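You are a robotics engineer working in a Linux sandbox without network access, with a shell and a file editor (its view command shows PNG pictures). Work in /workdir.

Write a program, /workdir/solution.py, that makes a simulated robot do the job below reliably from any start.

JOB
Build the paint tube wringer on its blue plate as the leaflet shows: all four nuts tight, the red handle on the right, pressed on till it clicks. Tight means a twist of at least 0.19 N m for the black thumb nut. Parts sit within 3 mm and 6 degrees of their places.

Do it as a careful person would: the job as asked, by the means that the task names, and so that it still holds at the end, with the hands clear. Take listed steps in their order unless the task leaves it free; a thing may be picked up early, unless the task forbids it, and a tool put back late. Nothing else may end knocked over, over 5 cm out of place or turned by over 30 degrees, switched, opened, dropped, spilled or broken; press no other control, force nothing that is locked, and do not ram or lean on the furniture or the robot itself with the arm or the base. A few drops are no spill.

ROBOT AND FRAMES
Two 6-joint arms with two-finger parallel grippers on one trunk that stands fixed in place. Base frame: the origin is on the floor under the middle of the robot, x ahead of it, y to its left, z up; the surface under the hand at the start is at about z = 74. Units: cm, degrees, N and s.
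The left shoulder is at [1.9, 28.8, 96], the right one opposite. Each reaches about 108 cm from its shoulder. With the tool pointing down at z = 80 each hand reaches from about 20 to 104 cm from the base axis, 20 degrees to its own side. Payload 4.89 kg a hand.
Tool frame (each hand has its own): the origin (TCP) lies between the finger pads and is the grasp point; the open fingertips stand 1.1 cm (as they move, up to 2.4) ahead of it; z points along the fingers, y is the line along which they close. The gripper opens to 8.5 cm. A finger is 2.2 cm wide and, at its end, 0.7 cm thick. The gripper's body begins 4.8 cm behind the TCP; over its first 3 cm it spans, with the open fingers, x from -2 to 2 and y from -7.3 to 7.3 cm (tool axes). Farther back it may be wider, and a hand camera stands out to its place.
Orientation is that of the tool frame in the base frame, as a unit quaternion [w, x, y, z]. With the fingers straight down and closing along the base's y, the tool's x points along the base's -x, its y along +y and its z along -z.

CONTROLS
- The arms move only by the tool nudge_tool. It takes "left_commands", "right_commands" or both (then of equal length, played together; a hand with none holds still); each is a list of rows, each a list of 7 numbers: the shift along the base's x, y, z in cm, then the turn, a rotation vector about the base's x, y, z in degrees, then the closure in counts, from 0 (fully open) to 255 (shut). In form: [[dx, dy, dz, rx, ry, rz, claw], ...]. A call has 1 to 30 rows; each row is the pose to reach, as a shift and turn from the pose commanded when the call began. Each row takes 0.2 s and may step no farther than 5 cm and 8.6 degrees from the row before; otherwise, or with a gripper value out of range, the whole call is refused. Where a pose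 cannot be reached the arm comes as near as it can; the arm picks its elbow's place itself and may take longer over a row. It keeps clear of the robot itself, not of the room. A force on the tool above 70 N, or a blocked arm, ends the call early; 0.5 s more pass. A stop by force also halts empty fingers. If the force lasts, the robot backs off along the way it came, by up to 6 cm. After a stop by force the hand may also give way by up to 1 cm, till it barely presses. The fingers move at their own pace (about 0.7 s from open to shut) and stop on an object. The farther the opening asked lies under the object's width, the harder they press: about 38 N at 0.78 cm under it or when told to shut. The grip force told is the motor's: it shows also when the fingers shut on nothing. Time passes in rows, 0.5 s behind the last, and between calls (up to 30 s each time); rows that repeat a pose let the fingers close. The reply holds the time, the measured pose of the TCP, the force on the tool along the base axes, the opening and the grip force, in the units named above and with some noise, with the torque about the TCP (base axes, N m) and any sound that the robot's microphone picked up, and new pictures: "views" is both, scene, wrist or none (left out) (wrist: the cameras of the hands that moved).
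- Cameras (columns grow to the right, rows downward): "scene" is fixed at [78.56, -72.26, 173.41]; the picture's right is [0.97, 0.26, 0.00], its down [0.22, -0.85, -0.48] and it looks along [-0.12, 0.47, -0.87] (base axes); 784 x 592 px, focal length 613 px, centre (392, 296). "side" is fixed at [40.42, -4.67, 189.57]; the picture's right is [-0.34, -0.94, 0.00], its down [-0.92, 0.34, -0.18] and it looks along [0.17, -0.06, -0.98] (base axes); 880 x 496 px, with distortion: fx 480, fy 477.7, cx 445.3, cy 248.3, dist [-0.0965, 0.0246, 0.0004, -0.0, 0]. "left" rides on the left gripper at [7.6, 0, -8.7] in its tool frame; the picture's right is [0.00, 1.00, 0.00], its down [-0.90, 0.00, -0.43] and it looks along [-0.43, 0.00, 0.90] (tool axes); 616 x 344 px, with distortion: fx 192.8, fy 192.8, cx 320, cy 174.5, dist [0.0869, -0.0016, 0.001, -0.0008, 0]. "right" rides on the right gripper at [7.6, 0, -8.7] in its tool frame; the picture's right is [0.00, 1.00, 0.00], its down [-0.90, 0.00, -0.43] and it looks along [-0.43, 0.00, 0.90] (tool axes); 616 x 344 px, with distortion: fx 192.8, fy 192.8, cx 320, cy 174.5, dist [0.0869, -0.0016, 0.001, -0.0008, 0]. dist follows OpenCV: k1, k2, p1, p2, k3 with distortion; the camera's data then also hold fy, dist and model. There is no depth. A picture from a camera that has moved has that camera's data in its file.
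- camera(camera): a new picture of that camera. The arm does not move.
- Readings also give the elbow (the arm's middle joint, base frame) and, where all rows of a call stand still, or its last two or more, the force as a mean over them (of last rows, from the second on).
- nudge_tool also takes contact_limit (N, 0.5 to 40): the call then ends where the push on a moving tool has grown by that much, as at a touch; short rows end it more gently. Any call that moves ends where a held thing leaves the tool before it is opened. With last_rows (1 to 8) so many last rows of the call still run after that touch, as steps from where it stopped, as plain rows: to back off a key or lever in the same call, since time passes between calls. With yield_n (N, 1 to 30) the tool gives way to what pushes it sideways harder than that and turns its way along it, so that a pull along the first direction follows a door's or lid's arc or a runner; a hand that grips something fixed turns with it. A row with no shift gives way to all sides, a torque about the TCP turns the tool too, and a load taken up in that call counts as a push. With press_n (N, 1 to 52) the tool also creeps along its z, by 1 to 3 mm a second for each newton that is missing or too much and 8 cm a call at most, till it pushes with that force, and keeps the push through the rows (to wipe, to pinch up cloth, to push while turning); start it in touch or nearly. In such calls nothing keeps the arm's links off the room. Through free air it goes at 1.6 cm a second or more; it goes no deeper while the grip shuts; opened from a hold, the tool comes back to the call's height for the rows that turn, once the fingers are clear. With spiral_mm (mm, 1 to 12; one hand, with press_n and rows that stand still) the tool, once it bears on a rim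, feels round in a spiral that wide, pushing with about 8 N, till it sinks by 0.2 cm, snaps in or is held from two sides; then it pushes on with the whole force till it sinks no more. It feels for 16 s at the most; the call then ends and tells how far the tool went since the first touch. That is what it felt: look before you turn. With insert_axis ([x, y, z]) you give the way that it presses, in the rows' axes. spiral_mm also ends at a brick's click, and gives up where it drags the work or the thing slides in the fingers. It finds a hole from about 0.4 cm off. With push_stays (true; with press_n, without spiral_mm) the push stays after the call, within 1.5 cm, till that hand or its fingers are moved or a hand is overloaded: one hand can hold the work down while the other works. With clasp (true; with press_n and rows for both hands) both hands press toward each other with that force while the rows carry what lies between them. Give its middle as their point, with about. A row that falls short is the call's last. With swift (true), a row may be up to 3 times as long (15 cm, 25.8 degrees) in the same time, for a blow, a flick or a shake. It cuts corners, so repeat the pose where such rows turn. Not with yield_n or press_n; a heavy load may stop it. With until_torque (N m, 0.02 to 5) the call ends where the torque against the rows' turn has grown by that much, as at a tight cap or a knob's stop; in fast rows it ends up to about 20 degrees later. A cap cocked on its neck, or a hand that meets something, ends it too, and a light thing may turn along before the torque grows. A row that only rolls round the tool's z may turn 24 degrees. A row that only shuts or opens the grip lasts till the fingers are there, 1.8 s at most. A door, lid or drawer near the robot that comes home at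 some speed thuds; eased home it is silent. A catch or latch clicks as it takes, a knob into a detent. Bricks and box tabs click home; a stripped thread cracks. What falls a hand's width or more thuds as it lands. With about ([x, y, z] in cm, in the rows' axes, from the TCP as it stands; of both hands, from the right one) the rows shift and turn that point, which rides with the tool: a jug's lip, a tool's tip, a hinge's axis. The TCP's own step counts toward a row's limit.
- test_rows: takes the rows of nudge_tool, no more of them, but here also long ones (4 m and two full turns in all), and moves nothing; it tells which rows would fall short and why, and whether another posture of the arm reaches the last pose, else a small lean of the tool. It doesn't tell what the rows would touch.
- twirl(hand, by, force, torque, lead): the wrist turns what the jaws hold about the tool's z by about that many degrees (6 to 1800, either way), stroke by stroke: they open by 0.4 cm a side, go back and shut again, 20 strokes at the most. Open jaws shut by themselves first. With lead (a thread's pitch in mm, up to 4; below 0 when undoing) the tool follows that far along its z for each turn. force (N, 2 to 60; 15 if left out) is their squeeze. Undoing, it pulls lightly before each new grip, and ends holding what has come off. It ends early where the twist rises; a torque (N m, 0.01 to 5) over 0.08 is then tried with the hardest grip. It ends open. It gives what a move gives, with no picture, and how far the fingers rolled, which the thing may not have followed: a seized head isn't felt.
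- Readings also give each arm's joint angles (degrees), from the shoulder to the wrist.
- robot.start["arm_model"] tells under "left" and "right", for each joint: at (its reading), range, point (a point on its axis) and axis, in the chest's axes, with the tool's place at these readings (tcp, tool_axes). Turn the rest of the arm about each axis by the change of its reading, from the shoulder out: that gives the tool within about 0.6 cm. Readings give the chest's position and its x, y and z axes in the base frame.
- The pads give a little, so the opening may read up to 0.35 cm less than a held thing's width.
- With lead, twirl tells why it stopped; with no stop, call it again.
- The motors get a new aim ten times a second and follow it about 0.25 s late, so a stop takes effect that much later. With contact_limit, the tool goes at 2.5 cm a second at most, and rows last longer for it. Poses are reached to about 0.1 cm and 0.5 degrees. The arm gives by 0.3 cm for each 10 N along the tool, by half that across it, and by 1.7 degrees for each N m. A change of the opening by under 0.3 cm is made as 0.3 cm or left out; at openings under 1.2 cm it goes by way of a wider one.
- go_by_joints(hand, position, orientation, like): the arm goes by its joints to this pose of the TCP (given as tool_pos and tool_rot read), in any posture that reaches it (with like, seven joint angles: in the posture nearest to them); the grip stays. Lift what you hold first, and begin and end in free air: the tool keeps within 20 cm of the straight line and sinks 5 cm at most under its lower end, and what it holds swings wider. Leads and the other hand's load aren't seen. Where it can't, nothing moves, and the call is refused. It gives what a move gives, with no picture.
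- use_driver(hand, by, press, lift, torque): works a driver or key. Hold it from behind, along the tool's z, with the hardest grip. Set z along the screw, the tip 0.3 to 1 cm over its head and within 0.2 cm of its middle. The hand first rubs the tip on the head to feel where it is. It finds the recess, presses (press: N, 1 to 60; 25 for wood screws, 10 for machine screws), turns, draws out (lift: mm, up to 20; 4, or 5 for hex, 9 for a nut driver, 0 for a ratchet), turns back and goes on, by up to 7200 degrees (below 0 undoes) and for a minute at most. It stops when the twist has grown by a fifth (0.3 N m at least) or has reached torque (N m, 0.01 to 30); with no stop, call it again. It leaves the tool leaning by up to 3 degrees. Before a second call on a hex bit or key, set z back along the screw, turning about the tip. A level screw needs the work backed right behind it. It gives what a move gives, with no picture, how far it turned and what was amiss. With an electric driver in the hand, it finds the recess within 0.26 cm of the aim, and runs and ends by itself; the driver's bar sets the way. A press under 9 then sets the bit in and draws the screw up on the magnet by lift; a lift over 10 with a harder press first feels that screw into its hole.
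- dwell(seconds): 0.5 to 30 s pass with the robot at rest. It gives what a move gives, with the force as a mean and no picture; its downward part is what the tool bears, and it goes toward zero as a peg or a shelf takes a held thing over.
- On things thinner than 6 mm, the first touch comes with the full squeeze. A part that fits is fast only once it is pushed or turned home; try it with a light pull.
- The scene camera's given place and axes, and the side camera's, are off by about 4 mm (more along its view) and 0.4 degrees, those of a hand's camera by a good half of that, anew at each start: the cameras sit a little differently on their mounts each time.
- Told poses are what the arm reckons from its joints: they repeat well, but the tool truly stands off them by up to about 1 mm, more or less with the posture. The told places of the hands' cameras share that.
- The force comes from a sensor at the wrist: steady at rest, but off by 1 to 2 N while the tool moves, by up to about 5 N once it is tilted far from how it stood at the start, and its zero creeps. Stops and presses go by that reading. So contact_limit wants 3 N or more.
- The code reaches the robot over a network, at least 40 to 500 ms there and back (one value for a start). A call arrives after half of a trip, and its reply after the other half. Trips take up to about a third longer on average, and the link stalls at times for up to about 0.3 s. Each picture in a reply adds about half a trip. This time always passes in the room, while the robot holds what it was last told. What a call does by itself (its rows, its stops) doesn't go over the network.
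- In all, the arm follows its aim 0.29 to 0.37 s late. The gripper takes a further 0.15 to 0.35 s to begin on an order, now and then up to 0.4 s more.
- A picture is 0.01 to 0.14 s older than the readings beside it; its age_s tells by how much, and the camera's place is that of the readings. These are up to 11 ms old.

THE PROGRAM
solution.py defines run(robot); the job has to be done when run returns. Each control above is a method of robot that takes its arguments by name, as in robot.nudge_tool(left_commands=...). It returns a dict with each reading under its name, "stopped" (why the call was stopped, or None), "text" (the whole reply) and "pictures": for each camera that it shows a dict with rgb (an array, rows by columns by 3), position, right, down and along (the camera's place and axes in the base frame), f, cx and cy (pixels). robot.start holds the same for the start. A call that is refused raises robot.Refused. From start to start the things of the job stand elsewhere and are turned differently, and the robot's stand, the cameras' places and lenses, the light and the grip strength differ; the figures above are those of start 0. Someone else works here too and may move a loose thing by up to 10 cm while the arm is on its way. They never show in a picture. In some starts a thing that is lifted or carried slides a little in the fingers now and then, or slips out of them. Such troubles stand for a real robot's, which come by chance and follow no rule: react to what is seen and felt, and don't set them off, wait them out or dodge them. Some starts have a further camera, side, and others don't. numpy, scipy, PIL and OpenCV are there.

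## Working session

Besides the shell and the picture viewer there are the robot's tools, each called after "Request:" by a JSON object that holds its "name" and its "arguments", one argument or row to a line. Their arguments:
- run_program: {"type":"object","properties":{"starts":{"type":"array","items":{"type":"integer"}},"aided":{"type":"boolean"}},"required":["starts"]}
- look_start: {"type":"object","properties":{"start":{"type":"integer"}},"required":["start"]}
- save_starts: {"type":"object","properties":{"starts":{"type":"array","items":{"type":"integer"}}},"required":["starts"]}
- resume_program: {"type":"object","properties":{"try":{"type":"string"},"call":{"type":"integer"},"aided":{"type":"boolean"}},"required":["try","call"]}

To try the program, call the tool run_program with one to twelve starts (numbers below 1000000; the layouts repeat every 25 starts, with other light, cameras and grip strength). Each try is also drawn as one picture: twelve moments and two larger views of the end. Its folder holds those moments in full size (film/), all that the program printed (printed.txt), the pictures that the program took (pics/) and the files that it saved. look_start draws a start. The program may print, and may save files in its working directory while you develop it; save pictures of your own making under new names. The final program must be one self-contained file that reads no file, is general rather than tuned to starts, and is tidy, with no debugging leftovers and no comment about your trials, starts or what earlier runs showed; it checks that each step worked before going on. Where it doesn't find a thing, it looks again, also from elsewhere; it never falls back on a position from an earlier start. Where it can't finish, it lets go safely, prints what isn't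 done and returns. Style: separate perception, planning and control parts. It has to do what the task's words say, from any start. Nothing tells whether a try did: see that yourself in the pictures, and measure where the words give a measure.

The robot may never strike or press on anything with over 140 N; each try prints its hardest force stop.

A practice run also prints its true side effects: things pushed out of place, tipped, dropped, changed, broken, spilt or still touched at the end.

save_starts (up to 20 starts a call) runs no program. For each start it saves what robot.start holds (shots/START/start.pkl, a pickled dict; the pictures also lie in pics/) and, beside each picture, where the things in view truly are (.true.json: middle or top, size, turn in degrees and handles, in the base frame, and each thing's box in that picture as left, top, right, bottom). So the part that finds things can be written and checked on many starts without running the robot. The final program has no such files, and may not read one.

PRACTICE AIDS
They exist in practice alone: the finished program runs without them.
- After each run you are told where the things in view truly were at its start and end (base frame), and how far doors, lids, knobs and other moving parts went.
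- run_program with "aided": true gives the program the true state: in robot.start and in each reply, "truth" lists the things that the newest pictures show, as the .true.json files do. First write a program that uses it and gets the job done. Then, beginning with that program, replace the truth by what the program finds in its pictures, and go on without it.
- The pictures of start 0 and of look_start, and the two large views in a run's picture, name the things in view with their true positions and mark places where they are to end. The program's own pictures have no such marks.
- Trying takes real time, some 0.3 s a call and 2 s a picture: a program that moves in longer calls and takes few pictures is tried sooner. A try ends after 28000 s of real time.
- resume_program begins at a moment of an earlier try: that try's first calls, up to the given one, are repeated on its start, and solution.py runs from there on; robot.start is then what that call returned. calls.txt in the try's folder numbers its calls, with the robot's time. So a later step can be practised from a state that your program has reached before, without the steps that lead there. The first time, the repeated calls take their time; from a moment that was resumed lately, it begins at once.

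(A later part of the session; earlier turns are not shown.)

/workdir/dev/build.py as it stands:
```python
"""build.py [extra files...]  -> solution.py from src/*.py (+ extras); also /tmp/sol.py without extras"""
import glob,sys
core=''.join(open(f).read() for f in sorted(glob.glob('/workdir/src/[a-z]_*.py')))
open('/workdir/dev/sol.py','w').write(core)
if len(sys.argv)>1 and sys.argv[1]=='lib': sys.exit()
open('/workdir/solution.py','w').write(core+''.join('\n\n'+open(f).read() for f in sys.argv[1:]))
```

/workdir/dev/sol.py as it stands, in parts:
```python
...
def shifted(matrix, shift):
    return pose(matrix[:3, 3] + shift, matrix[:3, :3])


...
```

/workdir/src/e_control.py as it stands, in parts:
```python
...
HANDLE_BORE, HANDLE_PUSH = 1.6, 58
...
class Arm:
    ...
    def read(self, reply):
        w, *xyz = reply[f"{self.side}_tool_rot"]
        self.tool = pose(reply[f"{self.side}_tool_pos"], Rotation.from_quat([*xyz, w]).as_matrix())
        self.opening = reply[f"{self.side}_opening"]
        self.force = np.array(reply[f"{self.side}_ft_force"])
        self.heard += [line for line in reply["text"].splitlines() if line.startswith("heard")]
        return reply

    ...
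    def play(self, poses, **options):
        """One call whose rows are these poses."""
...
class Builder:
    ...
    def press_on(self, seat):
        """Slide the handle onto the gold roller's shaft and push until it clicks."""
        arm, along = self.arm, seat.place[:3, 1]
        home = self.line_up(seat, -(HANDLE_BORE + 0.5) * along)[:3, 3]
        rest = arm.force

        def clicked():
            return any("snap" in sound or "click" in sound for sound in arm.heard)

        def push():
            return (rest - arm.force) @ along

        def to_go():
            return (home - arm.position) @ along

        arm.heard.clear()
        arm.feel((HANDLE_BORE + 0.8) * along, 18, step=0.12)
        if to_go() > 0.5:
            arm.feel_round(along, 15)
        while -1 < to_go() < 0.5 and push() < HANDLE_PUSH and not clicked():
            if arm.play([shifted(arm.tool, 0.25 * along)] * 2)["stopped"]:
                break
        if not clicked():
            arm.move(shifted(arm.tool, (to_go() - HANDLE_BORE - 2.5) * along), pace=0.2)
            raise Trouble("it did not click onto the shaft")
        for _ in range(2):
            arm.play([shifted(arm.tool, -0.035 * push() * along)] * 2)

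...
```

```bash
cd /workdir; cat src/d_planning.py; cat dev/log.py
```

```text
# ======================================================================================
# Planning
# ======================================================================================

STANDOFF = 4.0
STEEPEST = 62
MARGINS, TIGHTEST = (0.34, 0.22), 0.08


class Trouble(Exception):
    """A step did not go as planned."""


class Lost(Trouble):
    """A part was not found although the whole table was searched."""


def hand_pose(position, yaw=0.0, pointing=-Z):
    """A tool pose: turned by yaw about the vertical, then swung to point as asked."""
    return pose(position, swing(-Z, pointing) @ turn(yaw * Z) @ DOWN)


def backed(tool, distance=STANDOFF):
    return tool @ pose(-distance * Z)


def lean(tool):
    return angle_between(tool[:3, 2], -Z)


PARKED = {"left": hand_pose((45, 48, TABLE + 38)), "right": hand_pose((50, -55, TABLE + 34))}


def survey_poses(side, yaw):
    """Poses from which a hand's camera sees its side of the table, lane by lane."""
    lane, poses = [(49, 0), (60, 0), (72, 0), (82, 25)], []
    for y in (20,) if side == "left" else (-13, -46):
        poses += [hand_pose((x, y, TABLE + 23), yaw, turn(-slant * Y) @ -Z) for x, slant in lane]
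        lane.reverse()
    return poses


def plate_poses(plate):
    """Poses from which the right hand's camera sees the plate and its studs from all sides."""
    return [hand_pose(plate.position + offset, yaw) for offset, yaw in (
        ((0, 0, 15), -100), ((3, -4, 13), 0), ((3, 4, 13), 0), ((0, 0, 15), 100))]


class Reach:
    """Which tool poses an arm can take, and how its wrist gets from one to another."""

    def __init__(self, start, side):
        model = start["arm_model"][side]
        points = np.array(model["point"]) + start["chest position"]
        across, wrist_axis = np.array(model["axis"])[[1, 6]]
        tcp = np.array(model["tcp"]) + start["chest position"]
        wrist = points[6] + wrist_axis * ((points[5] - points[6]) @ wrist_axis)
        self.pivot = points[0]
        self.offset = (wrist - self.pivot) @ across
        self.hand, self.forehand = np.linalg.norm(wrist - [tcp, points[5]], axis=1)
        self.stretch = sum(np.linalg.norm(np.cross(b - a, across))
                           for a, b in ((points[1], points[3]), (points[3], points[4])))

    def _wrist(self, tool):
        """The wrist's place from the pivot, the normal of the arm's plane, and the way back."""
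        wrist = tool[:3, 3] - self.hand * tool[:3, 2] - self.pivot
        span = max(np.hypot(*wrist[:2]), abs(self.offset))
        across = turn((heading(wrist) - np.degrees(np.arcsin(self.offset / span))) * Z) @ Y
        return wrist, across, unit(np.cross(across, tool[:3, 2]))

    def wrist_frame(self, tool):
        """The pose of WRIST_JOINTS."""
        wrist, across, back = self._wrist(tool)
        inward = -np.sign(self.offset) * across
        return pose(wrist + self.pivot, np.column_stack([inward, back, np.cross(inward, back)]))

    def posture(self, tool):
        """How far the elbow is from straight (cm), and the turn of the last joint."""
        wrist, across, back = self._wrist(tool)
        spare = self.stretch - np.linalg.norm(np.cross(wrist + self.forehand * back, across))
        return spare, heading(back @ tool[:3, :2])

    def allows(self, *tools, slack=1.0):
        return all(slack < spare < self.stretch - 25 and abs(twist) < 172 - 5 * slack
                   for spare, twist in map(self.posture, tools))

    def drawn_in(self, tool):
        """The pose, moved toward the arm's pivot as far as is needed to reach it."""
        inward = unit((self.pivot - tool[:3, 3]) * (1, 1, 0))
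        for _ in range(20):
            if self.posture(tool)[0] < 1.0:
                tool = shifted(tool, inward)
        return tool

    def yaw(self, tool):
        """The yaw of hand_pose, counted the way that the last joint can turn."""
        upright = swing(tool[:3, 2], -Z) @ tool[:3, :3] @ DOWN
        guess = heading(tool[:3, 3] - self.pivot) + self.posture(tool)[1]
        return guess + wrapped(heading(upright[:, 0]) - guess)

    def line(self, start, end, shift_step, turn_step):
        """Poses from start to end, no farther apart than the steps."""
        yaws = np.array([self.yaw(start), self.yaw(end)])
        angle = abs(yaws[1] - yaws[0]) + 1.1 * angle_between(start[:3, 2], end[:3, 2])
        length = np.linalg.norm(end[:3, 3] - start[:3, 3])
        count = int(np.ceil(max(length / shift_step, angle / turn_step, 1)))
        poses = []
        for share in np.arange(1, count + 1) / count:
            between = (1 - share) * start + share * end
            poses.append(hand_pose(between[:3, 3], yaws @ (1 - share, share), between[:3, 2]))
        return poses


@dataclass(eq=False)
class Grasp:
    """A way to hold a part. `held` is the part's pose in the tool's frame."""

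    kind: Kind
    held: np.ndarray
    width: float
    fit_for_seat: bool
    spare: float  # how much farther the fingers may reach over the part
    gap: float = 0.7  # how much wider than the part they come

    @property
    def opening(self):
        return round(min(self.width + self.gap, WIDEST), 1)

    def tool(self, place):
        return place @ inverse(self.held)

    def firmer(self, tool):
        """Deeper and wider forms of the grasp with their tool poses, down to the grasp itself."""
        for deeper, gap in itertools.product(np.linspace(self.spare, 0, 1 + round(self.spare / 0.15)),
                                             (1.2, self.gap)):
            yield (replace(self, held=shifted(self.held, -deeper * Z), gap=gap),
                   backed(tool, -deeper))

    def laying(self, rest):
        """The tool's pose that lays the part at the origin in this way; None if it can't."""
        tool = self.tool(pose(self.kind.height(rest) * Z, rest))
        if lean(tool) > STEEPEST:
            return None
        lacking = max(0, 0.1 - apply(tool, finger_solid(round(self.width, 1)).corners)[:, 2].min())
        tool = shifted(tool, lacking * Z)
        clear = lacking <= self.kind.hop and apply(tool, WRIST.corners)[:, 2].min() > 0.3
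        return tool if clear else None

    def can_lay(self, rest):
        return self.laying(rest) is not None

    def closed_on(self, held):
        """The grasp that results when the fingers square up a part that lies so between them."""
        x, _, z = held[:3, 3] - self.held[:3, 3]
        pitch = turn_vector(held[:3, :3] @ self.held[:3, :3].T)[1]
        return replace(self, held=nudged(self.held, np.array([x, 0, z, 0, pitch, 0])))


def grasps(thing):
    """The ways to pinch a thing with the very fingertips, each with its cost and tool pose."""
    kind, found = thing.kind, []
    for twin, site in itertools.product(kind.alike(unrolled(thing)), kind.sites):
        for roll, pitch in itertools.product(site.rolls, range(0, 360, 5)):
            frame = twin if site.axis is None else twin @ pose(rotation=turn(roll * site.axis))
            pointing = turn(pitch * site.across) @ (X if site.across is Z else -Z)
            slant = angle_between(frame[:3, :3] @ pointing, -Z)
            if slant > STEEPEST:
                continue
            cost = angle_between(pointing, -Z) + 0.7 * slant + 8 * kind.sites.index(site)
            for closing, aside in itertools.product((site.across, -site.across), (0, -0.8, 0.8)):
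                straight = site is kind.sites[0] and pitch == aside == 0
                most, least = (kind.depth, kind.depth - 0.3) if straight else (0.75, kind.shallowest)
                axes = np.column_stack([np.cross(closing, pointing), closing, pointing])
                least = max(least, 0.2) if aside else least
                grip = pose(site.point + axes @ (aside, 0, least - tip_ahead(site.width)), axes)
                grasp = Grasp(kind, inverse(grip), site.width, straight, most - least)
                found.append((cost + 60 * abs(aside), grasp, frame @ grip))
    return found


def unrolled(thing):
    """The thing's pose; a round one is rolled so that its line of closing is level."""
    kind, rotation = thing.kind, thing.place[:3, :3]
    if kind.round_about is None:
        return thing.place
    level = np.cross(Z + 0.001 * X, rotation @ kind.round_about)
    across = rotation @ kind.sites[0].across
    roll = np.degrees(np.arctan2(np.cross(across, level) @ rotation @ kind.round_about,
                                 across @ level))
    return thing.place @ pose(rotation=turn(roll * kind.round_about))


class Planner:
    """Plans the moves of one arm among the things on the bench."""

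    def __init__(self, bench, reach):
        self.bench, self.reach = bench, reach

    def shapes(self, tool, opening, grasp=None):
        shapes = [(finger_solid(round(opening, 1)), tool), (WRIST, tool),
                  (WRIST_JOINTS, self.reach.wrist_frame(tool))]
        return shapes + ([(grasp.kind.solid, tool @ grasp.held)] if grasp else [])

    def clearance(self, tool, opening, grasp=None, without=None):
        return self.bench.clearance(self.shapes(tool, opening, grasp), without)

    def lowest(self, tool, opening, grasp=None):
        return min(apply(place, solid.corners)[:, 2].min()
                   for solid, place in self.shapes(tool, opening, grasp))

    def route(self, start, goal, opening, grasp=None):
        """Two poses by which the way to the goal leads clear of everything: up and across."""
        ends = (start, goal)
        height = max(start[2, 3], goal[2, 3])
        if np.linalg.norm(start[:2, 3] - goal[:2, 3]) > 8:
            hang = max(end[2, 3] - self.lowest(end, opening, grasp) for end in ends)
            height = max(height, self.bench.headroom + hang)
        margins = [min(0.8, self.clearance(end, opening, grasp) - 0.15) for end in ends]
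        for front, lift in itertools.product((np.inf, self.bench.plate.position[0]), (0, 2, 4, 7, 11)):
            up, over = (self.reach.drawn_in(pose((min(end[0, 3], front), end[1, 3], height + lift),
                                                 end[:3, :3])) for end in ends)
            legs = [(start, up, margins[0]), (up, over, 1.0), (over, goal, margins[1])]
            if all(self.reach.allows(tool, slack=0.2)
                   and self.clearance(tool, opening, grasp) > margin
                   for a, b, margin in legs for tool in self.reach.line(a, b, 2.0, 12)):
                return up, over
        raise Trouble("there is no clear way for the arm")

    def rings(self, thing):
        """Sets of poses from which the hand's camera sees the thing, the closest set first.

        Each maps a yaw to the pose and to the share of the thing that is hidden from there.
        """
        outward = heading(thing.position - self.reach.pivot)
        for slant, distance in itertools.product((0, 15, 30, 45), (8, 10.5, 13, 16)):
            pointing = turn(outward * Z) @ turn(-slant * Y) @ -Z
            tools = {yaw: hand_pose(thing.position - distance * pointing, outward + yaw, pointing)
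                     for yaw in range(-150, 151, 30)}
            yield {yaw: (tool, self._hidden_share(thing, tool)) for yaw, tool in tools.items()
                   if self.reach.allows(tool) and self.clearance(tool, WIDEST) > 1.5
                   and self.lowest(tool, WIDEST) > self.bench.headroom - 0.5}

    def viewpoints(self, thing, now):
        """Two poses that show the thing from different sides; none if it is out of reach."""
        yaw_now = self.reach.yaw(now) - heading(thing.position - self.reach.pivot)
        for ring in self.rings(thing):
            costs = {(a, b): 400 * (ring[a][1] + ring[b][1]) + abs(abs(a - b) - 120)
                     + 0.2 * abs(yaw_now - a) + 0.3 * abs(b)
                     for a in ring for b in ring if 90 <= abs(a - b) <= 150}
            if costs:
                return [ring[yaw][0] for yaw in min(costs, key=costs.get)]
        return []

    def clearest_views(self, thing):
        """The few poses from which least of the thing is hidden."""
        ring = next((ring for ring in self.rings(thing) if len(ring) > 5), {})
        return [tool for tool, _ in sorted(ring.values(), key=lambda option: option[1])[:5]]

    def overlooks(self, point):
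        """Poses from which the hand's camera sees the table around a point, from three sides."""
        outward, tools = heading(point - self.reach.pivot), []
        for yaw in (-110, 0, 110):
            for back in range(0, 30, 4):
                above = np.r_[point[:2], self.bench.level + 15] - back * (turn(outward * Z) @ X)
                tool = hand_pose(above, outward + yaw)
                if self.reach.allows(tool) and self.clearance(tool, WIDEST) > 1.5:
                    tools.append(tool)
                    break
        return tools

    def _hidden_share(self, thing, tool):
        eye = apply(tool, CAMERA_MOUNT[:3, 3])
        points = apply(thing.place, 0.8 * thing.kind.solid.probes[::3])
        hidden = np.zeros(len(points), bool)
        for other in self.bench.others(thing):
            if other.apart(thing.position) < other.kind.solid.radius + 12:
                local = inverse(other.place)
                hidden |= other.kind.solid.hides(apply(local, points), apply(local, eye))
        return hidden.mean()

    def can_take(self, thing, grasp, tool, margin):
        return (self.lowest(tool, grasp.width) > self.bench.level + margin - 0.15
                and self.reach.allows(tool, shifted(tool, 2 * Z), backed(tool))
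                and not any(np.linalg.norm(tool - other) < 1 for other in self.bench.blocked)
                and self.clearance(tool, grasp.width, without=thing) > margin
                and all(self.clearance(backed(tool, back), grasp.opening) > margin
                        for back in (0, 2, STANDOFF)))

    def ways_to_take(self, thing, suits, margins=MARGINS):
        """The grasps that suit and are clear of other things, with their tool poses, best first."""
        options = [(cost + 0.02 * abs(self.reach.posture(tool)[1]), grasp, tool)
                   for cost, grasp, tool in grasps(thing) if suits(grasp)]
        options.sort(key=lambda option: option[0])
        for margin, (_, least, tool) in itertools.product(margins, options):
            if self.can_take(thing, least, tool, margin):
                yield next(way for way in least.firmer(tool)
                           if suits(way[0]) and self.can_take(thing, *way, margin - 1e-6))

    def grasp_for_seat(self, thing):
        """A grasp by which the thing can go straight into its seat, and the tool's pose."""
        return next(self.ways_to_take(thing, lambda grasp: grasp.fit_for_seat), None)

    def grasp_to_shift(self, thing):
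        """A grasp by which the thing can be set down handier, as nearly upright as can be."""
        kind = thing.kind
        for margins, rest in itertools.product((MARGINS, [TIGHTEST]), kind.lays):
            if kind.tilt(rest) < kind.tilt(thing.place) + 40:
                ways = self.ways_to_take(thing, lambda grasp: grasp.can_lay(rest), margins)
                for grasp, tool in itertools.islice(ways, 6):
                    if self.set_down_pose(grasp, tool, [rest]) is not None:
                        return replace(grasp, fit_for_seat=False), tool
        return None

    def can_right(self, thing):
        """Whether the thing stands upright or can be brought nearer to that in one go."""
        kind, tilt = thing.kind, thing.kind.tilt(thing.place)
        better = [rest for rest in kind.lays if kind.tilt(rest) < tilt - 30]
        return tilt < 80 or any(self.ways_to_take(
            thing, lambda grasp: any(map(grasp.can_lay, better)), margins=[0.4]))

    def handy_spots(self, kind, now):
        """Some bare spots of the table, near to the plate and to the hand."""
        plate = self.bench.plate.position
        spots = self.bench.free_spots(kind.solid.radius + 4.5)
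        spots = spots[(spots[:, 0] < plate[0] + 2) & (np.linalg.norm(spots - plate, axis=1) < 35)]
        ways = np.linalg.norm(spots - now[:3, 3], axis=1) + 2 * np.linalg.norm(spots - plate, axis=1)
        apart = []
        for point in spots[np.argsort(ways)]:
            if len(apart) < 8 and all(np.linalg.norm(point - other) > 5 for other in apart):
                apart.append(point)
        return apart

    def set_down_pose(self, grasp, now, rests):
        """A tool pose that lays the held part on bare table, so that work on it can go on."""
        kind = grasp.kind
        for rest, point in itertools.product(filter(grasp.can_lay, rests), self.handy_spots(kind, now)):
            tools = [pose(point, turn(yaw * Z)) @ grasp.laying(rest) for yaw in range(0, 360, 30)]
            for tool in sorted(tools, key=lambda tool: abs(self.reach.yaw(tool) - self.reach.yaw(now))):
                if (self.reach.allows(tool, shifted(tool, 3 * Z), backed(tool), slack=3)
                        and self.clearance(tool, grasp.width) > 0.15
                        and self.clearance(shifted(tool, 3 * Z), WIDEST, grasp) > 1
                        and self.can_right(Thing(kind, tool @ grasp.held))):
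                    return tool
        return None

    def seat_pose(self, grasp, seat, now):
        """The tool's pose when the held part is in its seat."""
        tools = [grasp.tool(twin) for twin in grasp.kind.alike(seat)]
        tools = [tool for tool in tools if lean(tool) < 25 and self.reach.allows(tool)]
        if not tools:
            raise Trouble(f"the seat of the {grasp.kind.name} is out of reach")
        return min(tools, key=lambda tool: abs(self.reach.posture(tool)[1])
                   + 0.2 * abs(self.reach.yaw(tool) - self.reach.yaw(now)))
# ---- development logging (not part of the program) ----
import gzip, pickle, sys, time, traceback
np.set_printoptions(precision=2, suppress=True, linewidth=200)
_T = open('trace.txt', 'w'); _V = []; _S = dict(n=0, t=0, truth=None)
def _p6(T): return np.r_[T[:3, 3], turn_vector(T[:3, :3])].round(2)
def _note(*a): print(*a, file=_T, flush=True)
def _stack():
    f, out = sys._getframe(2), []
    while f and f.f_code.co_name not in ('run', '_run'):
        if not f.f_code.co_name.startswith(('_', '<')) and f.f_code.co_name not in ('play', 'read', 'build', 'install', 'call'): out.append(f.f_code.co_name)
        f = f.f_back
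    return '>'.join(out[::-1])
_read = Arm.read
def _r(self, reply):
    _read(self, reply)
    if reply is not self.robot.start:
        _S['n'] += 1; _S['t'] = reply['time']
        if reply.get('truth'): _S['truth'] = reply['truth']
        extra = [l[:110] for l in reply['text'].split('\n') if l and not l.startswith(('left_', 'right_', 'time', 'chest', 'truth', 'right joints', 'left joints'))]
        _note('#%d %.0fs %s %s' % (_S['n'], reply['time'], self.side[0], _stack()), self.tool[:3, 3].round(2), 'yaw%.0f ln%.0f' % (self.reach.yaw(self.tool), lean(self.tool)), 'F', self.force, 'w', self.opening, extra or '')
    return reply
Arm.read = _r
_look = Arm.look
def _l(self):
    v = _look(self); pic = dict(v.picture); pic['rgb'] = cv2.imencode('.png', pic['rgb'])[1]
    _V.append(dict(n=_S['n'], tag=_stack(), side=self.side, pic=pic, pos=self.position.copy(), opening=self.opening, mount=self.mount,
                   held=None if self.grasp is None else (self.grasp.kind.name, self.grasp.held), truth=_S['truth'],
                   bench=_B[0].bench and [[(t.kind.name, t.place.copy(), t.score) for t in l] for l in (_B[0].bench.fixed, _B[0].bench.loose)] + [(_B[0].bench.floor.cells, _B[0].bench.floor.large, _B[0].bench.floor.heights.astype(np.float16))]))
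    return v
Arm.look = _l
_B = []
_init = Hands.__init__
def _i(self, robot): _init(self, robot); _B.append(self)
Hands.__init__ = _i
_NAMES = {CHEEK: 'wringer cheek', BRONZE: 'bronze', SPACER: 'black spacer', WHITE: 'white', SILVER: 'silver', GOLD: 'gold', BAR: 'red bridge', NUT: 'black thumb', HANDLE: 'red wind'}
def _true(kind, p):
    c = [t for t in _S['truth'] or [] if t['name'].startswith(_NAMES.get(kind, '?'))]
    if not c: return ''
    t = min(c, key=lambda t: np.linalg.norm(t['centre'] - p))
    return 'TRUE-%s tilt %s' % (np.array(t['centre']) - p, t['tilt'])
def _show(x):
    if isinstance(x, Thing): return '%s %s tilt%.0f sc%.2f ev%.0f %s' % (x.kind.name, _p6(x.place), x.kind.tilt(x.place), x.score, x.evidence, _true(x.kind, x.position))
    if isinstance(x, Grasp): return 'Grasp(%s w%.1f o%.1f seat%d)' % (_p6(x.held), x.width, x.opening, x.fit_for_seat)
    if isinstance(x, np.ndarray) and x.shape == (4, 4): return str(_p6(x))
    if isinstance(x, (list, tuple)): return '[' + ', '.join(map(_show, x)) + ']'
    if isinstance(x, View): return 'view'
    return repr(x)[:80]
def _wrap(owner, name, after=None):
    f = owner[name] if isinstance(owner, dict) else getattr(owner, name)
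    def _w(*a, **k):
        t = time.process_time(); r = f(*a, **k)
        _note('   =', name, after(r, *a) if after else _show(r), 'cpu%.1f' % (time.process_time() - t)); return r
    owner.__setitem__(name, _w) if isinstance(owner, dict) else setattr(owner, name, _w)
for _n in ('locate', 'seen_again', 'calibrate'): _wrap(globals(), _n)
_wrap(globals(), 'in_fingers', lambda r, v, k, h: '%s d%s r%s hits%.2f %s' % (k.name, r[:3, 3] - h[:3, 3], turn_vector(r[:3, :3] @ h[:3, :3].T), edge_hits([v], k.solid, v.tool @ r).mean(), _true(k, (v.tool @ r)[:3, 3])))
for _n in ('grasp_for_seat', 'grasp_to_shift', 'set_down_pose', 'seat_pose'): _wrap(Planner, _n)
_wrap(Scout, 'sees_in_place'); _wrap(globals(), 'slide'); _wrap(Builder, 'press_flush'); _wrap(globals(), 'lacks_hole')
_rated = rated
def rated(*a):
    r = _rated(*a)
    if sys._getframe(1).f_code.co_name == 'shown': _note('   = shown', _show(r))
    return r
_wrap(Builder, 'lower_into', lambda r, b, s: 'load-seat %s' % (b.arm.load.position - s.position))
_wrap(Scout, 'touch_plate')
for _n in ('take_stock', 'search'): _wrap(Bench, _n, lambda r, b, *a: ''.join('\n      ' + _show(t) for t in (b.things if len(a) == 1 else [t for t in b.loose if t.kind is a[1]])))
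_ti = Trouble.__init__
def _t(self, *a): _ti(self, *a); _note('   ! TROUBLE', *a)
Trouble.__init__ = _t
_run = run
def run(robot):
    try: _run(robot)
    except Exception: _note(traceback.format_exc()); raise
    finally: pickle.dump(_V, gzip.open('views.pkl', 'wb', 1)); print('calls', _S['n'], 'time', _S['t'], 'cpu %.0f' % time.process_time())
```

```bash
cd /workdir; python dev/build.py dev/log.py; python -c "import solution"
```

```text
(no output)
```

```bash
cd /workdir; python - <<'E'
p='src/e_control.py'; s=open(p).read()
old='''        while -1 < to_go() < 0.5 and push() < HANDLE_PUSH and not clicked():
            if arm.play([shifted(arm.tool, 0.25 * along)] * 2)["stopped"]:
                break
'''
new='''        for _ in range(15):
            if clicked() or push() > HANDLE_PUSH or not -1 < to_go() < 0.5:
                break
            arm.play([shifted(arm.tool, 0.25 * along)] * 2)
'''
assert old in s
open(p,'w').write(s.replace(old,new))
E
python dev/build.py dev/log.py; python -c "import solution"
```

```text
(no output)
```

Request:
{"name": "run_program", "arguments": {
  "starts": [57,58,60,64,65,66,67,68],
  "aided": true
}}

```text
start 57: the program ran to its end; ended at 994 s after 435 calls; force stops 0; side effects: none; picture: runs/011_start57/film.png
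truly, at the start (base frame, cm): wringer cheek middle [61.8, -19.6, 77.1], turned 73.0 degrees; bronze bearing block middle [61.3, -7.6, 74.7], turned 13.0 degrees; black spacer block middle [88.3, -18.5, 75.2], turned 136.0 degrees; white bearing block middle [62.5, 12.9, 74.7], turned -92.0 degrees; red bridge bar middle [65.4, -38.4, 76.1], turned -87.0 degrees; wringer cheek middle [59.8, 4.9, 77.1], turned -118.0 degrees; bronze bearing block middle [80.0, -10.1, 74.7], turned 19.0 degrees; black spacer block middle [70.1, -7.8, 75.2], turned 162.0 degrees; white bearing block middle [70.0, 5.5, 74.7], turned -45.0 degrees; red bridge bar middle [65.6, -43.2, 76.1], turned -87.0 degrees; silver roller middle [80.9, -45.9, 76.7], turned 157.0 degrees; gold roller middle [86.5, -46.5, 76.7], turned 137.0 degrees; black thumb nut middle [59.4, -52.0, 74.6], turned -122.0 degrees; black thumb nut middle [65.1, -47.4, 75.4], turned -164.0 degrees; black thumb nut middle [54.3, -55.4, 74.6], turned 23.0 degrees; black thumb nut middle [72.2, -55.7, 74.8], turned 117.0 degrees
truly, at the end (base frame, cm): wringer cheek middle [78.5, -18.7, 77.9], turned 90.0 degrees; bronze bearing block middle [65.0, -23.0, 74.7], turned -90.0 degrees; black spacer block middle [88.3, -18.5, 75.2], turned 136.0 degrees; white bearing block middle [62.5, 12.9, 74.7], turned -92.0 degrees; red bridge bar middle [65.4, -38.4, 76.1], turned -87.0 degrees; wringer cheek middle [78.5, -29.4, 77.9], turned -90.0 degrees; bronze bearing block middle [78.6, -18.6, 76.3], turned 90.0 degrees; black spacer block middle [70.1, -7.8, 75.2], turned 162.0 degrees; white bearing block middle [70.0, 5.5, 74.7], turned -45.0 degrees; red bridge bar middle [65.6, -43.2, 76.1], turned -87.0 degrees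; silver roller middle [80.9, -45.9, 76.7], turned 157.0 degrees; gold roller middle [86.5, -46.5, 76.7], turned 137.0 degrees; black thumb nut middle [59.4, -52.0, 74.6], turned -122.0 degrees; black thumb nut middle [65.1, -47.4, 75.4], turned -164.0 degrees; black thumb nut middle [54.3, -55.4, 74.6], turned 23.0 degrees; black thumb nut middle [72.2, -55.7, 74.8], turned 117.0 degrees
bronze block: it has not stayed in its seat
bronze block: it lies where the fingers cannot take it
bronze block: it lies where the fingers cannot take it
bronze block: it did not go down into its seat
bronze block: it did not go down into its seat
bronze block: it did not go down into its seat
bronze block: it did not go down into its seat
bronze block: it did not go down into its seat
bronze block: it did not go down into its seat
bronze block: it did not go down into its seat
bronze block: it has slipped out of the fingers
bronze block: it did not go down into its seat
Stopped: the bronze block could not be fitted. Not done: bronze block, bronze block, silver roller, black spacer, black spacer, gold roller, white block, white block, red bar, red bar, thumb nut, thumb nut, thumb nut, thumb nut, red handle
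calls 435 time 993.7 cpu 143

start 58: the program ran to its end; ended at 1617 s after 577 calls; force stops 0; side effects: none; picture: runs/011_start58/film.png
truly, at the start (base frame, cm): wringer cheek middle [79.8, -25.1, 77.1], turned -58.0 degrees; bronze bearing block middle [58.6, 0.2, 74.7], turned -12.0 degrees; black spacer block middle [55.6, -7.5, 75.2], turned 70.0 degrees; white bearing block middle [74.0, -1.6, 74.7], turned 66.0 degrees; red bridge bar middle [62.0, -36.5, 76.1], turned -90.0 degrees; wringer cheek middle [79.2, 7.3, 77.1], turned 172.0 degrees; bronze bearing block middle [50.5, -6.6, 74.7], turned 67.0 degrees; black spacer block middle [56.3, -15.4, 75.2], turned -39.0 degrees; white bearing block middle [50.0, 9.0, 74.7], turned 112.0 degrees; red bridge bar middle [62.0, -41.3, 76.1], turned -90.0 degrees; silver roller middle [73.5, -39.1, 76.7], turned 172.0 degrees; gold roller middle [79.1, -38.2, 76.7], turned 152.0 degrees; black thumb nut middle [52.9, -29.9, 74.6], turned -154.0 degrees; black thumb nut middle [64.8, -47.0, 75.4], turned -90.0 degrees; black thumb nut middle [42.9, -48.6, 74.6], turned 128.0 degrees; black thumb nut middle [60.2, -54.6, 75.4], turned 70.0 degrees
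truly, at the end (base frame, cm): wringer cheek middle [68.5, -13.7, 77.9], turned 90.0 degrees; bronze bearing block middle [68.5, -24.3, 76.3], turned -90.0 degrees; black spacer block middle [62.6, -3.7, 75.2], turned 70.0 degrees; white bearing block middle [74.0, -1.6, 74.7], turned 66.0 degrees; red bridge bar middle [62.0, -36.5, 76.1], turned -90.0 degrees; wringer cheek middle [68.4, -24.3, 77.9], turned -90.0 degrees; bronze bearing block middle [68.5, -13.7, 76.3], turned 90.0 degrees; black spacer block middle [56.3, -15.4, 75.2], turned -39.0 degrees; white bearing block middle [50.0, 9.0, 74.7], turned 112.0 degrees; red bridge bar middle [62.0, -41.3, 76.1], turned -90.0 degrees; silver roller middle [73.5, -39.1, 76.7], turned 172.0 degrees; gold roller middle [79.1, -38.2, 76.7], turned 152.0 degrees; black thumb nut middle [52.9, -29.9, 74.6], turned -154.0 degrees; black thumb nut middle [64.8, -47.0, 75.4], turned -90.0 degrees; black thumb nut middle [42.9, -48.6, 74.6], turned 128.0 degrees; black thumb nut middle [60.2, -54.6, 75.4], turned 70.0 degrees
bronze block: it has not stayed in its seat
bronze block: it lies where the fingers cannot take it
bronze block: it did not go down into its seat
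bronze block: it has not stayed in its seat
bronze block: it lies where the fingers cannot take it
bronze block: it is no longer where it was
bronze block: it lies where the fingers cannot take it
Stopped: no bronze block is to be seen. Not done: bronze block, silver roller, black spacer, black spacer, gold roller, white block, white block, red bar, red bar, thumb nut, thumb nut, thumb nut, thumb nut, red handle
calls 577 time 1616.6 cpu 327

start 60: the program ran to its end; ended at 328 s after 136 calls; force stops 0; side effects: none; picture: runs/011_start60/film.png
truly, at the start (base frame, cm): wringer cheek middle [66.1, 21.2, 77.1], turned -31.0 degrees; bronze bearing block middle [79.1, 19.8, 74.7], turned -167.0 degrees; black spacer block middle [91.9, 23.1, 75.2], turned 102.0 degrees; white bearing block middle [77.6, 33.6, 74.7], turned -25.0 degrees; red bridge bar middle [69.4, -26.1, 76.1], turned -104.0 degrees; wringer cheek middle [81.3, 12.3, 77.1], turned 109.0 degrees; bronze bearing block middle [64.6, 4.1, 74.7], turned -105.0 degrees; black spacer block middle [62.8, -2.2, 75.2], turned 92.0 degrees; white bearing block middle [84.8, -11.9, 74.7], turned -146.0 degrees; red bridge bar middle [68.2, -30.8, 76.1], turned -104.0 degrees; silver roller middle [81.7, -27.3, 76.7], turned 152.0 degrees; gold roller middle [87.3, -28.4, 76.7], turned 132.0 degrees; black thumb nut middle [52.9, -25.9, 74.6], turned -166.0 degrees; black thumb nut middle [69.6, -37.0, 75.4], turned -104.0 degrees; black thumb nut middle [64.5, -39.9, 75.4], turned 156.0 degrees; black thumb nut middle [68.3, -42.3, 75.4], turned -104.0 degrees
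truly, at the end (base frame, cm): wringer cheek middle [73.5, -3.7, 77.9], turned 90.0 degrees; bronze bearing block middle [79.1, 19.8, 74.7], turned -167.0 degrees; black spacer block middle [91.9, 23.1, 75.2], turned 102.0 degrees; white bearing block middle [77.6, 33.6, 74.7], turned -25.0 degrees; red bridge bar middle [69.4, -26.1, 76.1], turned -104.0 degrees; wringer cheek middle [58.1, -0.9, 77.7], turned 121.0 degrees; bronze bearing block middle [64.6, 4.1, 74.7], turned -105.0 degrees; black spacer block middle [63.9, -1.0, 75.2], turned 25.0 degrees; white bearing block middle [84.8, -11.9, 74.7], turned -146.0 degrees; red bridge bar middle [68.2, -30.8, 76.1], turned -104.0 degrees; silver roller middle [81.7, -27.3, 76.7], turned 152.0 degrees; gold roller middle [87.3, -28.4, 76.7], turned 132.0 degrees; black thumb nut middle [52.9, -25.9, 74.6], turned -166.0 degrees; black thumb nut middle [69.6, -37.0, 75.4], turned -104.0 degrees; black thumb nut middle [64.5, -39.9, 75.4], turned 156.0 degrees; black thumb nut middle [68.3, -42.3, 75.4], turned -104.0 degrees
cheek: it has slipped out of the fingers
cheek: the robot refused a call (row 9 steps farther than a row can; nothing moved)
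cheek: the robot refused a call (row 8 steps farther than a row can; nothing moved)
cheek: the robot refused a call (row 8 steps farther than a row can; nothing moved)
cheek: the robot refused a call (row 8 steps farther than a row can; nothing moved)
cheek: the robot refused a call (row 8 steps farther than a row can; nothing moved)
cheek: the robot refused a call (row 8 steps farther than a row can; nothing moved)
cheek: the robot refused a call (row 8 steps farther than a row can; nothing moved)
cheek: the robot refused a call (row 8 steps farther than a row can; nothing moved)
cheek: the robot refused a call (row 8 steps farther than a row can; nothing moved)
cheek: the robot refused a call (row 8 steps farther than a row can; nothing moved)
cheek: the robot refused a call (row 8 steps farther than a row can; nothing moved)
cheek: the robot refused a call (row 8 steps farther than a row can; nothing moved)
Stopped: the cheek could not be fitted. Not done: cheek, bronze block, bronze block, silver roller, black spacer, black spacer, gold roller, white block, white block, red bar, red bar, thumb nut, thumb nut, thumb nut, thumb nut, red handle
Clearing the hands: the robot refused a call (row 8 steps farther than a row can; nothing moved)
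Clearing the hands: the robot refused a call (row 8 steps farther than a row can; nothing moved)
Clearing the hands: it has slipped out of the fingers
calls 122 time 328.2 cpu 69

start 64: the program ran to its end; ended at 1842 s after 589 calls; force stops 0; side effects: none; picture: runs/011_start64/film.png
truly, at the start (base frame, cm): wringer cheek middle [69.3, 17.0, 77.1], turned 107.0 degrees; bronze bearing block middle [61.1, -3.0, 74.7], turned 135.0 degrees; black spacer block middle [66.8, 28.3, 75.2], turned 64.0 degrees; white bearing block middle [52.3, -8.4, 74.7], turned 140.0 degrees; red bridge bar middle [67.0, -26.5, 76.1], turned -90.0 degrees; wringer cheek middle [92.6, 21.0, 77.1], turned -132.0 degrees; bronze bearing block middle [72.2, 7.1, 74.7], turned -47.0 degrees; black spacer block middle [83.8, -1.7, 75.2], turned -167.0 degrees; white bearing block middle [59.8, -10.7, 74.7], turned 60.0 degrees; red bridge bar middle [67.0, -31.3, 76.1], turned -90.0 degrees; silver roller middle [76.2, -32.5, 76.7], turned 158.0 degrees; gold roller middle [81.8, -32.9, 76.7], turned 138.0 degrees; black thumb nut middle [48.8, -26.2, 74.6], turned 12.0 degrees; black thumb nut middle [67.2, -34.6, 75.4], turned 1.0 degrees; black thumb nut middle [54.8, -41.8, 74.6], turned 81.0 degrees; black thumb nut middle [69.8, -42.5, 75.4], turned -90.0 degrees
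truly, at the end (base frame, cm): wringer cheek middle [73.5, -3.7, 77.9], turned 90.0 degrees; bronze bearing block middle [73.5, -3.7, 76.3], turned 90.0 degrees; black spacer block middle [73.5, -14.3, 78.3], turned 90.0 degrees; white bearing block middle [73.5, -14.3, 80.3], turned 90.0 degrees; red bridge bar middle [73.5, -3.7, 81.6], turned -90.0 degrees; wringer cheek middle [73.5, -14.3, 77.9], turned -90.0 degrees; bronze bearing block middle [73.5, -14.3, 76.3], turned -90.0 degrees; black spacer block middle [73.5, -3.7, 78.3], turned 90.0 degrees; white bearing block middle [73.5, -3.7, 80.3], turned 90.0 degrees; red bridge bar middle [73.4, -14.3, 81.6], turned -90.0 degrees; silver roller middle [73.5, -9.1, 77.1], turned 9.0 degrees; gold roller middle [73.5, -9.6, 79.6], turned 177.0 degrees; black thumb nut middle [76.1, -14.3, 82.7], turned -3.0 degrees; black thumb nut middle [76.1, -3.7, 82.7], turned -31.0 degrees; black thumb nut middle [70.9, -14.3, 82.7], turned 78.0 degrees; black thumb nut middle [70.9, -3.7, 82.7], turned -91.0 degrees
The wringer is built.
calls 589 time 1841.8 cpu 121

start 65: the program ran to its end; ended at 1818 s after 565 calls; force stops 0; side effects: none; picture: runs/011_start65/film.png
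truly, at the start (base frame, cm): wringer cheek middle [85.0, -19.7, 77.1], turned 176.0 degrees; bronze bearing block middle [72.7, 25.1, 74.7], turned 172.0 degrees; black spacer block middle [67.1, 7.0, 75.2], turned 151.0 degrees; white bearing block middle [85.7, 12.8, 74.7], turned -110.0 degrees; red bridge bar middle [58.3, -26.1, 76.1], turned -99.0 degrees; wringer cheek middle [68.5, 14.4, 77.1], turned -91.0 degrees; bronze bearing block middle [66.5, 21.5, 74.7], turned 43.0 degrees; black spacer block middle [85.5, -1.0, 75.2], turned -78.0 degrees; white bearing block middle [73.4, 7.7, 74.7], turned -90.0 degrees; red bridge bar middle [57.6, -30.8, 76.1], turned -99.0 degrees; silver roller middle [78.8, -34.2, 76.7], turned 176.0 degrees; gold roller middle [84.3, -33.0, 76.7], turned 156.0 degrees; black thumb nut middle [51.8, -36.9, 75.4], turned -72.0 degrees; black thumb nut middle [56.6, -35.6, 75.4], turned 141.0 degrees; black thumb nut middle [53.2, -41.5, 75.4], turned -99.0 degrees; black thumb nut middle [60.5, -45.4, 75.1], turned -109.0 degrees
truly, at the end (base frame, cm): wringer cheek middle [73.5, -3.7, 77.9], turned -90.0 degrees; bronze bearing block middle [73.5, -14.3, 76.3], turned 89.0 degrees; black spacer block middle [73.5, -14.3, 78.3], turned 90.0 degrees; white bearing block middle [73.5, -14.3, 80.3], turned -90.0 degrees; red bridge bar middle [73.5, -3.7, 81.6], turned -89.0 degrees; wringer cheek middle [73.5, -14.3, 77.9], turned -90.0 degrees; bronze bearing block middle [73.4, -3.7, 76.3], turned 90.0 degrees; black spacer block middle [73.5, -3.6, 78.3], turned -90.0 degrees; white bearing block middle [73.5, -3.6, 80.3], turned -90.0 degrees; red bridge bar middle [73.5, -14.3, 81.6], turned -90.0 degrees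; silver roller middle [73.5, -9.0, 77.1], turned 136.0 degrees; gold roller middle [73.5, -9.6, 79.6], turned 99.0 degrees; black thumb nut middle [76.1, -14.3, 82.7], turned -76.0 degrees; black thumb nut middle [76.1, -3.7, 82.7], turned 142.0 degrees; black thumb nut middle [70.9, -3.7, 82.7], turned -105.0 degrees; black thumb nut middle [70.9, -14.3, 82.7], turned -58.0 degrees
The wringer is built.
calls 565 time 1817.5 cpu 113

start 66: the program ran to its end; ended at 1074 s after 444 calls; force stops 0; side effects: none; picture: runs/011_start66/film.png
truly, at the start (base frame, cm): wringer cheek middle [72.1, -0.6, 77.1], turned -8.0 degrees; bronze bearing block middle [85.1, -19.6, 74.7], turned 34.0 degrees; black spacer block middle [57.7, -24.0, 75.2], turned 66.0 degrees; white bearing block middle [58.1, -6.7, 74.7], turned 121.0 degrees; red bridge bar middle [69.6, -46.0, 76.1], turned -99.0 degrees; wringer cheek middle [82.2, 0.2, 77.1], turned -42.0 degrees; bronze bearing block middle [79.5, -7.0, 74.7], turned 104.0 degrees; black spacer block middle [68.5, -8.7, 75.2], turned -89.0 degrees; white bearing block middle [70.5, 16.8, 74.7], turned -43.0 degrees; red bridge bar middle [68.9, -50.8, 76.1], turned -99.0 degrees; silver roller middle [79.1, -43.9, 76.7], turned 152.0 degrees; gold roller middle [84.7, -45.0, 76.7], turned 132.0 degrees; black thumb nut middle [54.5, -47.9, 74.6], turned -106.0 degrees; black thumb nut middle [70.8, -56.8, 75.4], turned -99.0 degrees; black thumb nut middle [56.2, -60.0, 74.6], turned -15.0 degrees; black thumb nut middle [65.7, -58.7, 75.4], turned 70.0 degrees
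truly, at the end (base frame, cm): wringer cheek middle [73.6, -18.6, 77.9], turned 90.0 degrees; bronze bearing block middle [73.6, -18.6, 76.3], turned 90.0 degrees; black spacer block middle [57.7, -24.0, 75.2], turned 66.0 degrees; white bearing block middle [58.1, -6.7, 74.7], turned 121.0 degrees; red bridge bar middle [69.6, -46.0, 76.1], turned -99.0 degrees; wringer cheek middle [73.5, -29.3, 77.9], turned -90.0 degrees; bronze bearing block middle [59.1, -15.1, 74.7], turned 90.0 degrees; black spacer block middle [68.5, -8.7, 75.2], turned -89.0 degrees; white bearing block middle [70.5, 16.8, 74.7], turned -43.0 degrees; red bridge bar middle [68.9, -50.8, 76.1], turned -99.0 degrees; silver roller middle [79.1, -43.9, 76.7], turned 152.0 degrees; gold roller middle [84.7, -45.0, 76.7], turned 132.0 degrees; black thumb nut middle [54.5, -47.9, 74.6], turned -106.0 degrees; black thumb nut middle [70.8, -56.8, 75.4], turned -99.0 degrees; black thumb nut middle [56.2, -60.0, 74.6], turned -15.0 degrees; black thumb nut middle [65.7, -58.7, 75.4], turned 70.0 degrees
bronze block: it has not stayed in its seat
bronze block: it lies where the fingers cannot take it
bronze block: it did not go down into its seat
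bronze block: it did not go down into its seat
bronze block: it did not go down into its seat
bronze block: it did not go down into its seat
bronze block: it did not go down into its seat
bronze block: it did not go down into its seat
bronze block: it did not go down into its seat
bronze block: it did not go down into its seat
bronze block: it did not go down into its seat
bronze block: it did not go down into its seat
Stopped: the bronze block could not be fitted. Not done: bronze block, bronze block, silver roller, black spacer, black spacer, gold roller, white block, white block, red bar, red bar, thumb nut, thumb nut, thumb nut, thumb nut, red handle
calls 444 time 1074.1 cpu 122

start 67: the program ran to its end; ended at 1840 s after 568 calls; force stops 0; side effects: none; picture: runs/011_start67/film.png
truly, at the start (base frame, cm): wringer cheek middle [74.0, 12.6, 77.1], turned -53.0 degrees; bronze bearing block middle [60.2, 12.7, 74.7], turned 119.0 degrees; black spacer block middle [53.7, 3.5, 75.2], turned 139.0 degrees; white bearing block middle [72.5, 5.8, 74.7], turned 52.0 degrees; red bridge bar middle [64.9, -26.1, 76.1], turned -87.0 degrees; wringer cheek middle [61.3, -7.0, 77.1], turned 156.0 degrees; bronze bearing block middle [84.1, 7.3, 74.7], turned 179.0 degrees; black spacer block middle [79.1, 4.6, 75.2], turned 23.0 degrees; white bearing block middle [67.2, 27.3, 74.7], turned 65.0 degrees; red bridge bar middle [65.2, -30.9, 76.1], turned -87.0 degrees; silver roller middle [80.0, -28.2, 76.7], turned 162.0 degrees; gold roller middle [85.7, -28.4, 76.7], turned 142.0 degrees; black thumb nut middle [44.0, -26.2, 74.6], turned -153.0 degrees; black thumb nut middle [68.3, -36.4, 75.4], turned -87.0 degrees; black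 thumb nut middle [64.4, -43.1, 75.4], turned 80.0 degrees; black thumb nut middle [77.5, -38.3, 74.6], turned 33.0 degrees
truly, at the end (base frame, cm): wringer cheek middle [73.5, -14.3, 77.9], turned 90.0 degrees; bronze bearing block middle [73.5, -14.3, 76.3], turned 90.0 degrees; black spacer block middle [73.5, -14.3, 78.3], turned 90.0 degrees; white bearing block middle [73.5, -3.6, 80.3], turned 90.0 degrees; red bridge bar middle [73.5, -3.7, 81.6], turned 90.0 degrees; wringer cheek middle [73.5, -3.7, 77.9], turned -90.0 degrees; bronze bearing block middle [73.5, -3.6, 76.3], turned 90.0 degrees; black spacer block middle [73.5, -3.6, 78.3], turned -90.0 degrees; white bearing block middle [73.5, -14.3, 80.3], turned 90.0 degrees; red bridge bar middle [73.5, -14.3, 81.6], turned -90.0 degrees; silver roller middle [73.5, -8.9, 77.1], turned 163.0 degrees; gold roller middle [73.5, -9.6, 79.6], turned 121.0 degrees; black thumb nut middle [70.9, -3.7, 82.7], turned -173.0 degrees; black thumb nut middle [76.1, -3.7, 82.7], turned -98.0 degrees; black thumb nut middle [70.9, -14.3, 82.7], turned 79.0 degrees; black thumb nut middle [76.1, -14.3, 82.7], turned 31.0 degrees
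The wringer is built.
calls 568 time 1840.4 cpu 112

start 68: the program ran to its end; ended at 1013 s after 398 calls; force stops 0; side effects: none; picture: runs/011_start68/film.png
truly, at the start (base frame, cm): wringer cheek middle [80.0, -3.0, 77.1], turned -23.0 degrees; bronze bearing block middle [90.2, -11.7, 74.7], turned 147.0 degrees; black spacer block middle [74.6, -4.6, 75.2], turned 93.0 degrees; white bearing block middle [68.9, 3.4, 74.7], turned 65.0 degrees; red bridge bar middle [72.5, -40.9, 76.1], turned -92.0 degrees; wringer cheek middle [88.7, -1.2, 77.1], turned -90.0 degrees; bronze bearing block middle [88.0, -20.0, 74.7], turned -17.0 degrees; black spacer block middle [75.6, 8.1, 75.2], turned -147.0 degrees; white bearing block middle [87.3, 13.0, 74.7], turned -126.0 degrees; red bridge bar middle [72.3, -45.7, 76.1], turned -92.0 degrees; silver roller middle [84.0, -36.5, 76.7], turned 126.0 degrees; gold roller middle [88.5, -39.9, 76.7], turned 106.0 degrees; black thumb nut middle [56.8, -34.8, 74.6], turned 176.0 degrees; black thumb nut middle [74.8, -51.5, 75.4], turned -92.0 degrees; black thumb nut middle [57.3, -41.4, 74.6], turned -72.0 degrees; black thumb nut middle [76.2, -59.4, 75.4], turned -172.0 degrees
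truly, at the end (base frame, cm): wringer cheek middle [61.0, -21.0, 77.1], turned -90.0 degrees; bronze bearing block middle [90.2, -11.7, 74.7], turned 147.0 degrees; black spacer block middle [74.6, -4.6, 75.2], turned 93.0 degrees; white bearing block middle [68.9, 3.4, 74.7], turned 65.0 degrees; red bridge bar middle [72.5, -40.9, 76.1], turned -92.0 degrees; wringer cheek middle [88.7, -1.2, 77.1], turned -90.0 degrees; bronze bearing block middle [88.0, -20.0, 74.7], turned -17.0 degrees; black spacer block middle [75.6, 8.1, 75.2], turned -147.0 degrees; white bearing block middle [87.3, 13.0, 74.7], turned -126.0 degrees; red bridge bar middle [72.3, -45.7, 76.1], turned -92.0 degrees; silver roller middle [84.0, -36.5, 76.7], turned 126.0 degrees; gold roller middle [88.5, -39.9, 76.7], turned 106.0 degrees; black thumb nut middle [56.8, -34.8, 74.6], turned 176.0 degrees; black thumb nut middle [74.8, -51.5, 75.4], turned -92.0 degrees; black thumb nut middle [57.3, -41.4, 74.6], turned -72.0 degrees; black thumb nut middle [76.2, -59.4, 75.4], turned -172.0 degrees
cheek: it did not go down into its seat
cheek: it did not go down into its seat
cheek: it did not go down into its seat
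cheek: it did not go down into its seat
cheek: it did not go down into its seat
cheek: it did not go down into its seat
cheek: it did not go down into its seat
cheek: it did not go down into its seat
cheek: it did not go down into its seat
cheek: it did not go down into its seat
cheek: it did not go down into its seat
cheek: it did not go down into its seat
Stopped: the cheek could not be fitted. Not done: cheek, cheek, bronze block, bronze block, silver roller, black spacer, black spacer, gold roller, white block, white block, red bar, red bar, thumb nut, thumb nut, thumb nut, thumb nut, red handle
calls 398 time 1012.7 cpu 103
```

```bash
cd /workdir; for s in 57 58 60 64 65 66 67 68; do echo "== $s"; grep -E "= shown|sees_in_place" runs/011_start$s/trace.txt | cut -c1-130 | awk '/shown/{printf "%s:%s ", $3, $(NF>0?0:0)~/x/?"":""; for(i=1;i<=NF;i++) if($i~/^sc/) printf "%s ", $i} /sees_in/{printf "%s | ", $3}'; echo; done
```

```text
== 57
r: r | r: r | cheek: sc0.68 True | r: r | r: r | cheek: sc0.63 True | r: r | r: r | bronze: sc0.00 r | r | r: r | bronze: sc0.00 r | r | r: r | bronze: sc0.00 r | r: r | bronze: sc0.00 r | r | r: r | bronze: sc0.00 r | r: r | bronze: sc0.00 False | 
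== 58
r: r | r: r | cheek: sc0.67 True | r: r | r: r | cheek: sc0.64 True | r: r | r: r | bronze: sc0.00 r | r | r: r | bronze: sc0.67 True | r: r | r: r | bronze: sc0.00 r | r: r | bronze: sc0.00 r | r: r | bronze: sc0.00 r | r | r: r | bronze: sc0.00 r | r: r | bronze: sc0.00 r | r: r | bronze: sc0.00 False | r: r | r: r | bronze: sc0.00 r | r | r: r | bronze: sc0.00 r | r: r | bronze: sc0.00 r | r | r: r | bronze: sc0.00 r | r: r | bronze: sc0.00 r | r: r | bronze: sc0.00 False | 
== 60
r: r | r: r | cheek: sc0.70 True | 
== 64
r: r | r: r | cheek: sc0.71 True | r: r | r: r | cheek: sc0.65 True | r: r | r: r | bronze: sc0.00 r | r | r: r | bronze: sc0.67 True | r: r | r: r | bronze: sc0.00 r | r: r | bronze: sc0.65 True | r: r | r: r | silver: sc0.61 True | r: r | r: r | black: sc0.00 r | r: r | black: sc0.49 True | r: r | r: r | black: sc0.00 r | r: r | black: sc0.57 True | r: r | r: r | gold: sc0.66 True | r: r | r: r | white: sc0.88 True | r: r | r: r | white: sc0.83 True | r: r | r: r | red: sc0.83 True | r: r | r: r | red: sc0.85 True | 
== 65
r: r | r: r | cheek: sc0.57 True | r: r | r: r | cheek: sc0.65 True | r: r | r: r | bronze: sc0.00 r | r: r | bronze: sc0.63 True | r: r | r: r | bronze: sc0.00 r | r | r: r | bronze: sc0.64 True | r: r | r: r | silver: sc0.61 True | r: r | r: r | black: sc0.00 r | r: r | black: sc0.49 True | r: r | r: r | black: sc0.00 r | r: r | black: sc0.51 True | r: r | r: r | gold: sc0.59 True | r: r | r: r | white: sc0.85 True | r: r | r: r | white: sc0.86 True | r: r | r: r | red: sc0.83 True | r: r | r: r | red: sc0.77 True | 
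== 66
r: r | r: r | cheek: sc0.57 True | r: r | r: r | cheek: sc0.57 True | r: r | r: r | bronze: sc0.00 r | r | r: r | bronze: sc0.00 r | r | r: r | bronze: sc0.00 r | r: r | bronze: sc0.00 r | r | r: r | bronze: sc0.00 r | r: r | bronze: sc0.00 False | 
== 67
r: r | r: r | cheek: sc0.66 True | r: r | r: r | cheek: sc0.61 True | r: r | r: r | bronze: sc0.00 r | r: r | bronze: sc0.63 True | r: r | r: r | bronze: sc0.00 r | r | r: r | bronze: sc0.63 True | r: r | r: r | silver: sc0.57 True | r: r | r: r | black: sc0.00 r | r: r | black: sc0.48 True | r: r | r: r | black: sc0.00 r | r: r | black: sc0.48 True | r: r | r: r | gold: sc0.68 True | r: r | r: r | white: sc0.78 True | r: r | r: r | white: sc0.86 True | r: r | r: r | red: sc0.85 True | r: r | r: r | red: sc0.78 True | 
== 68
```

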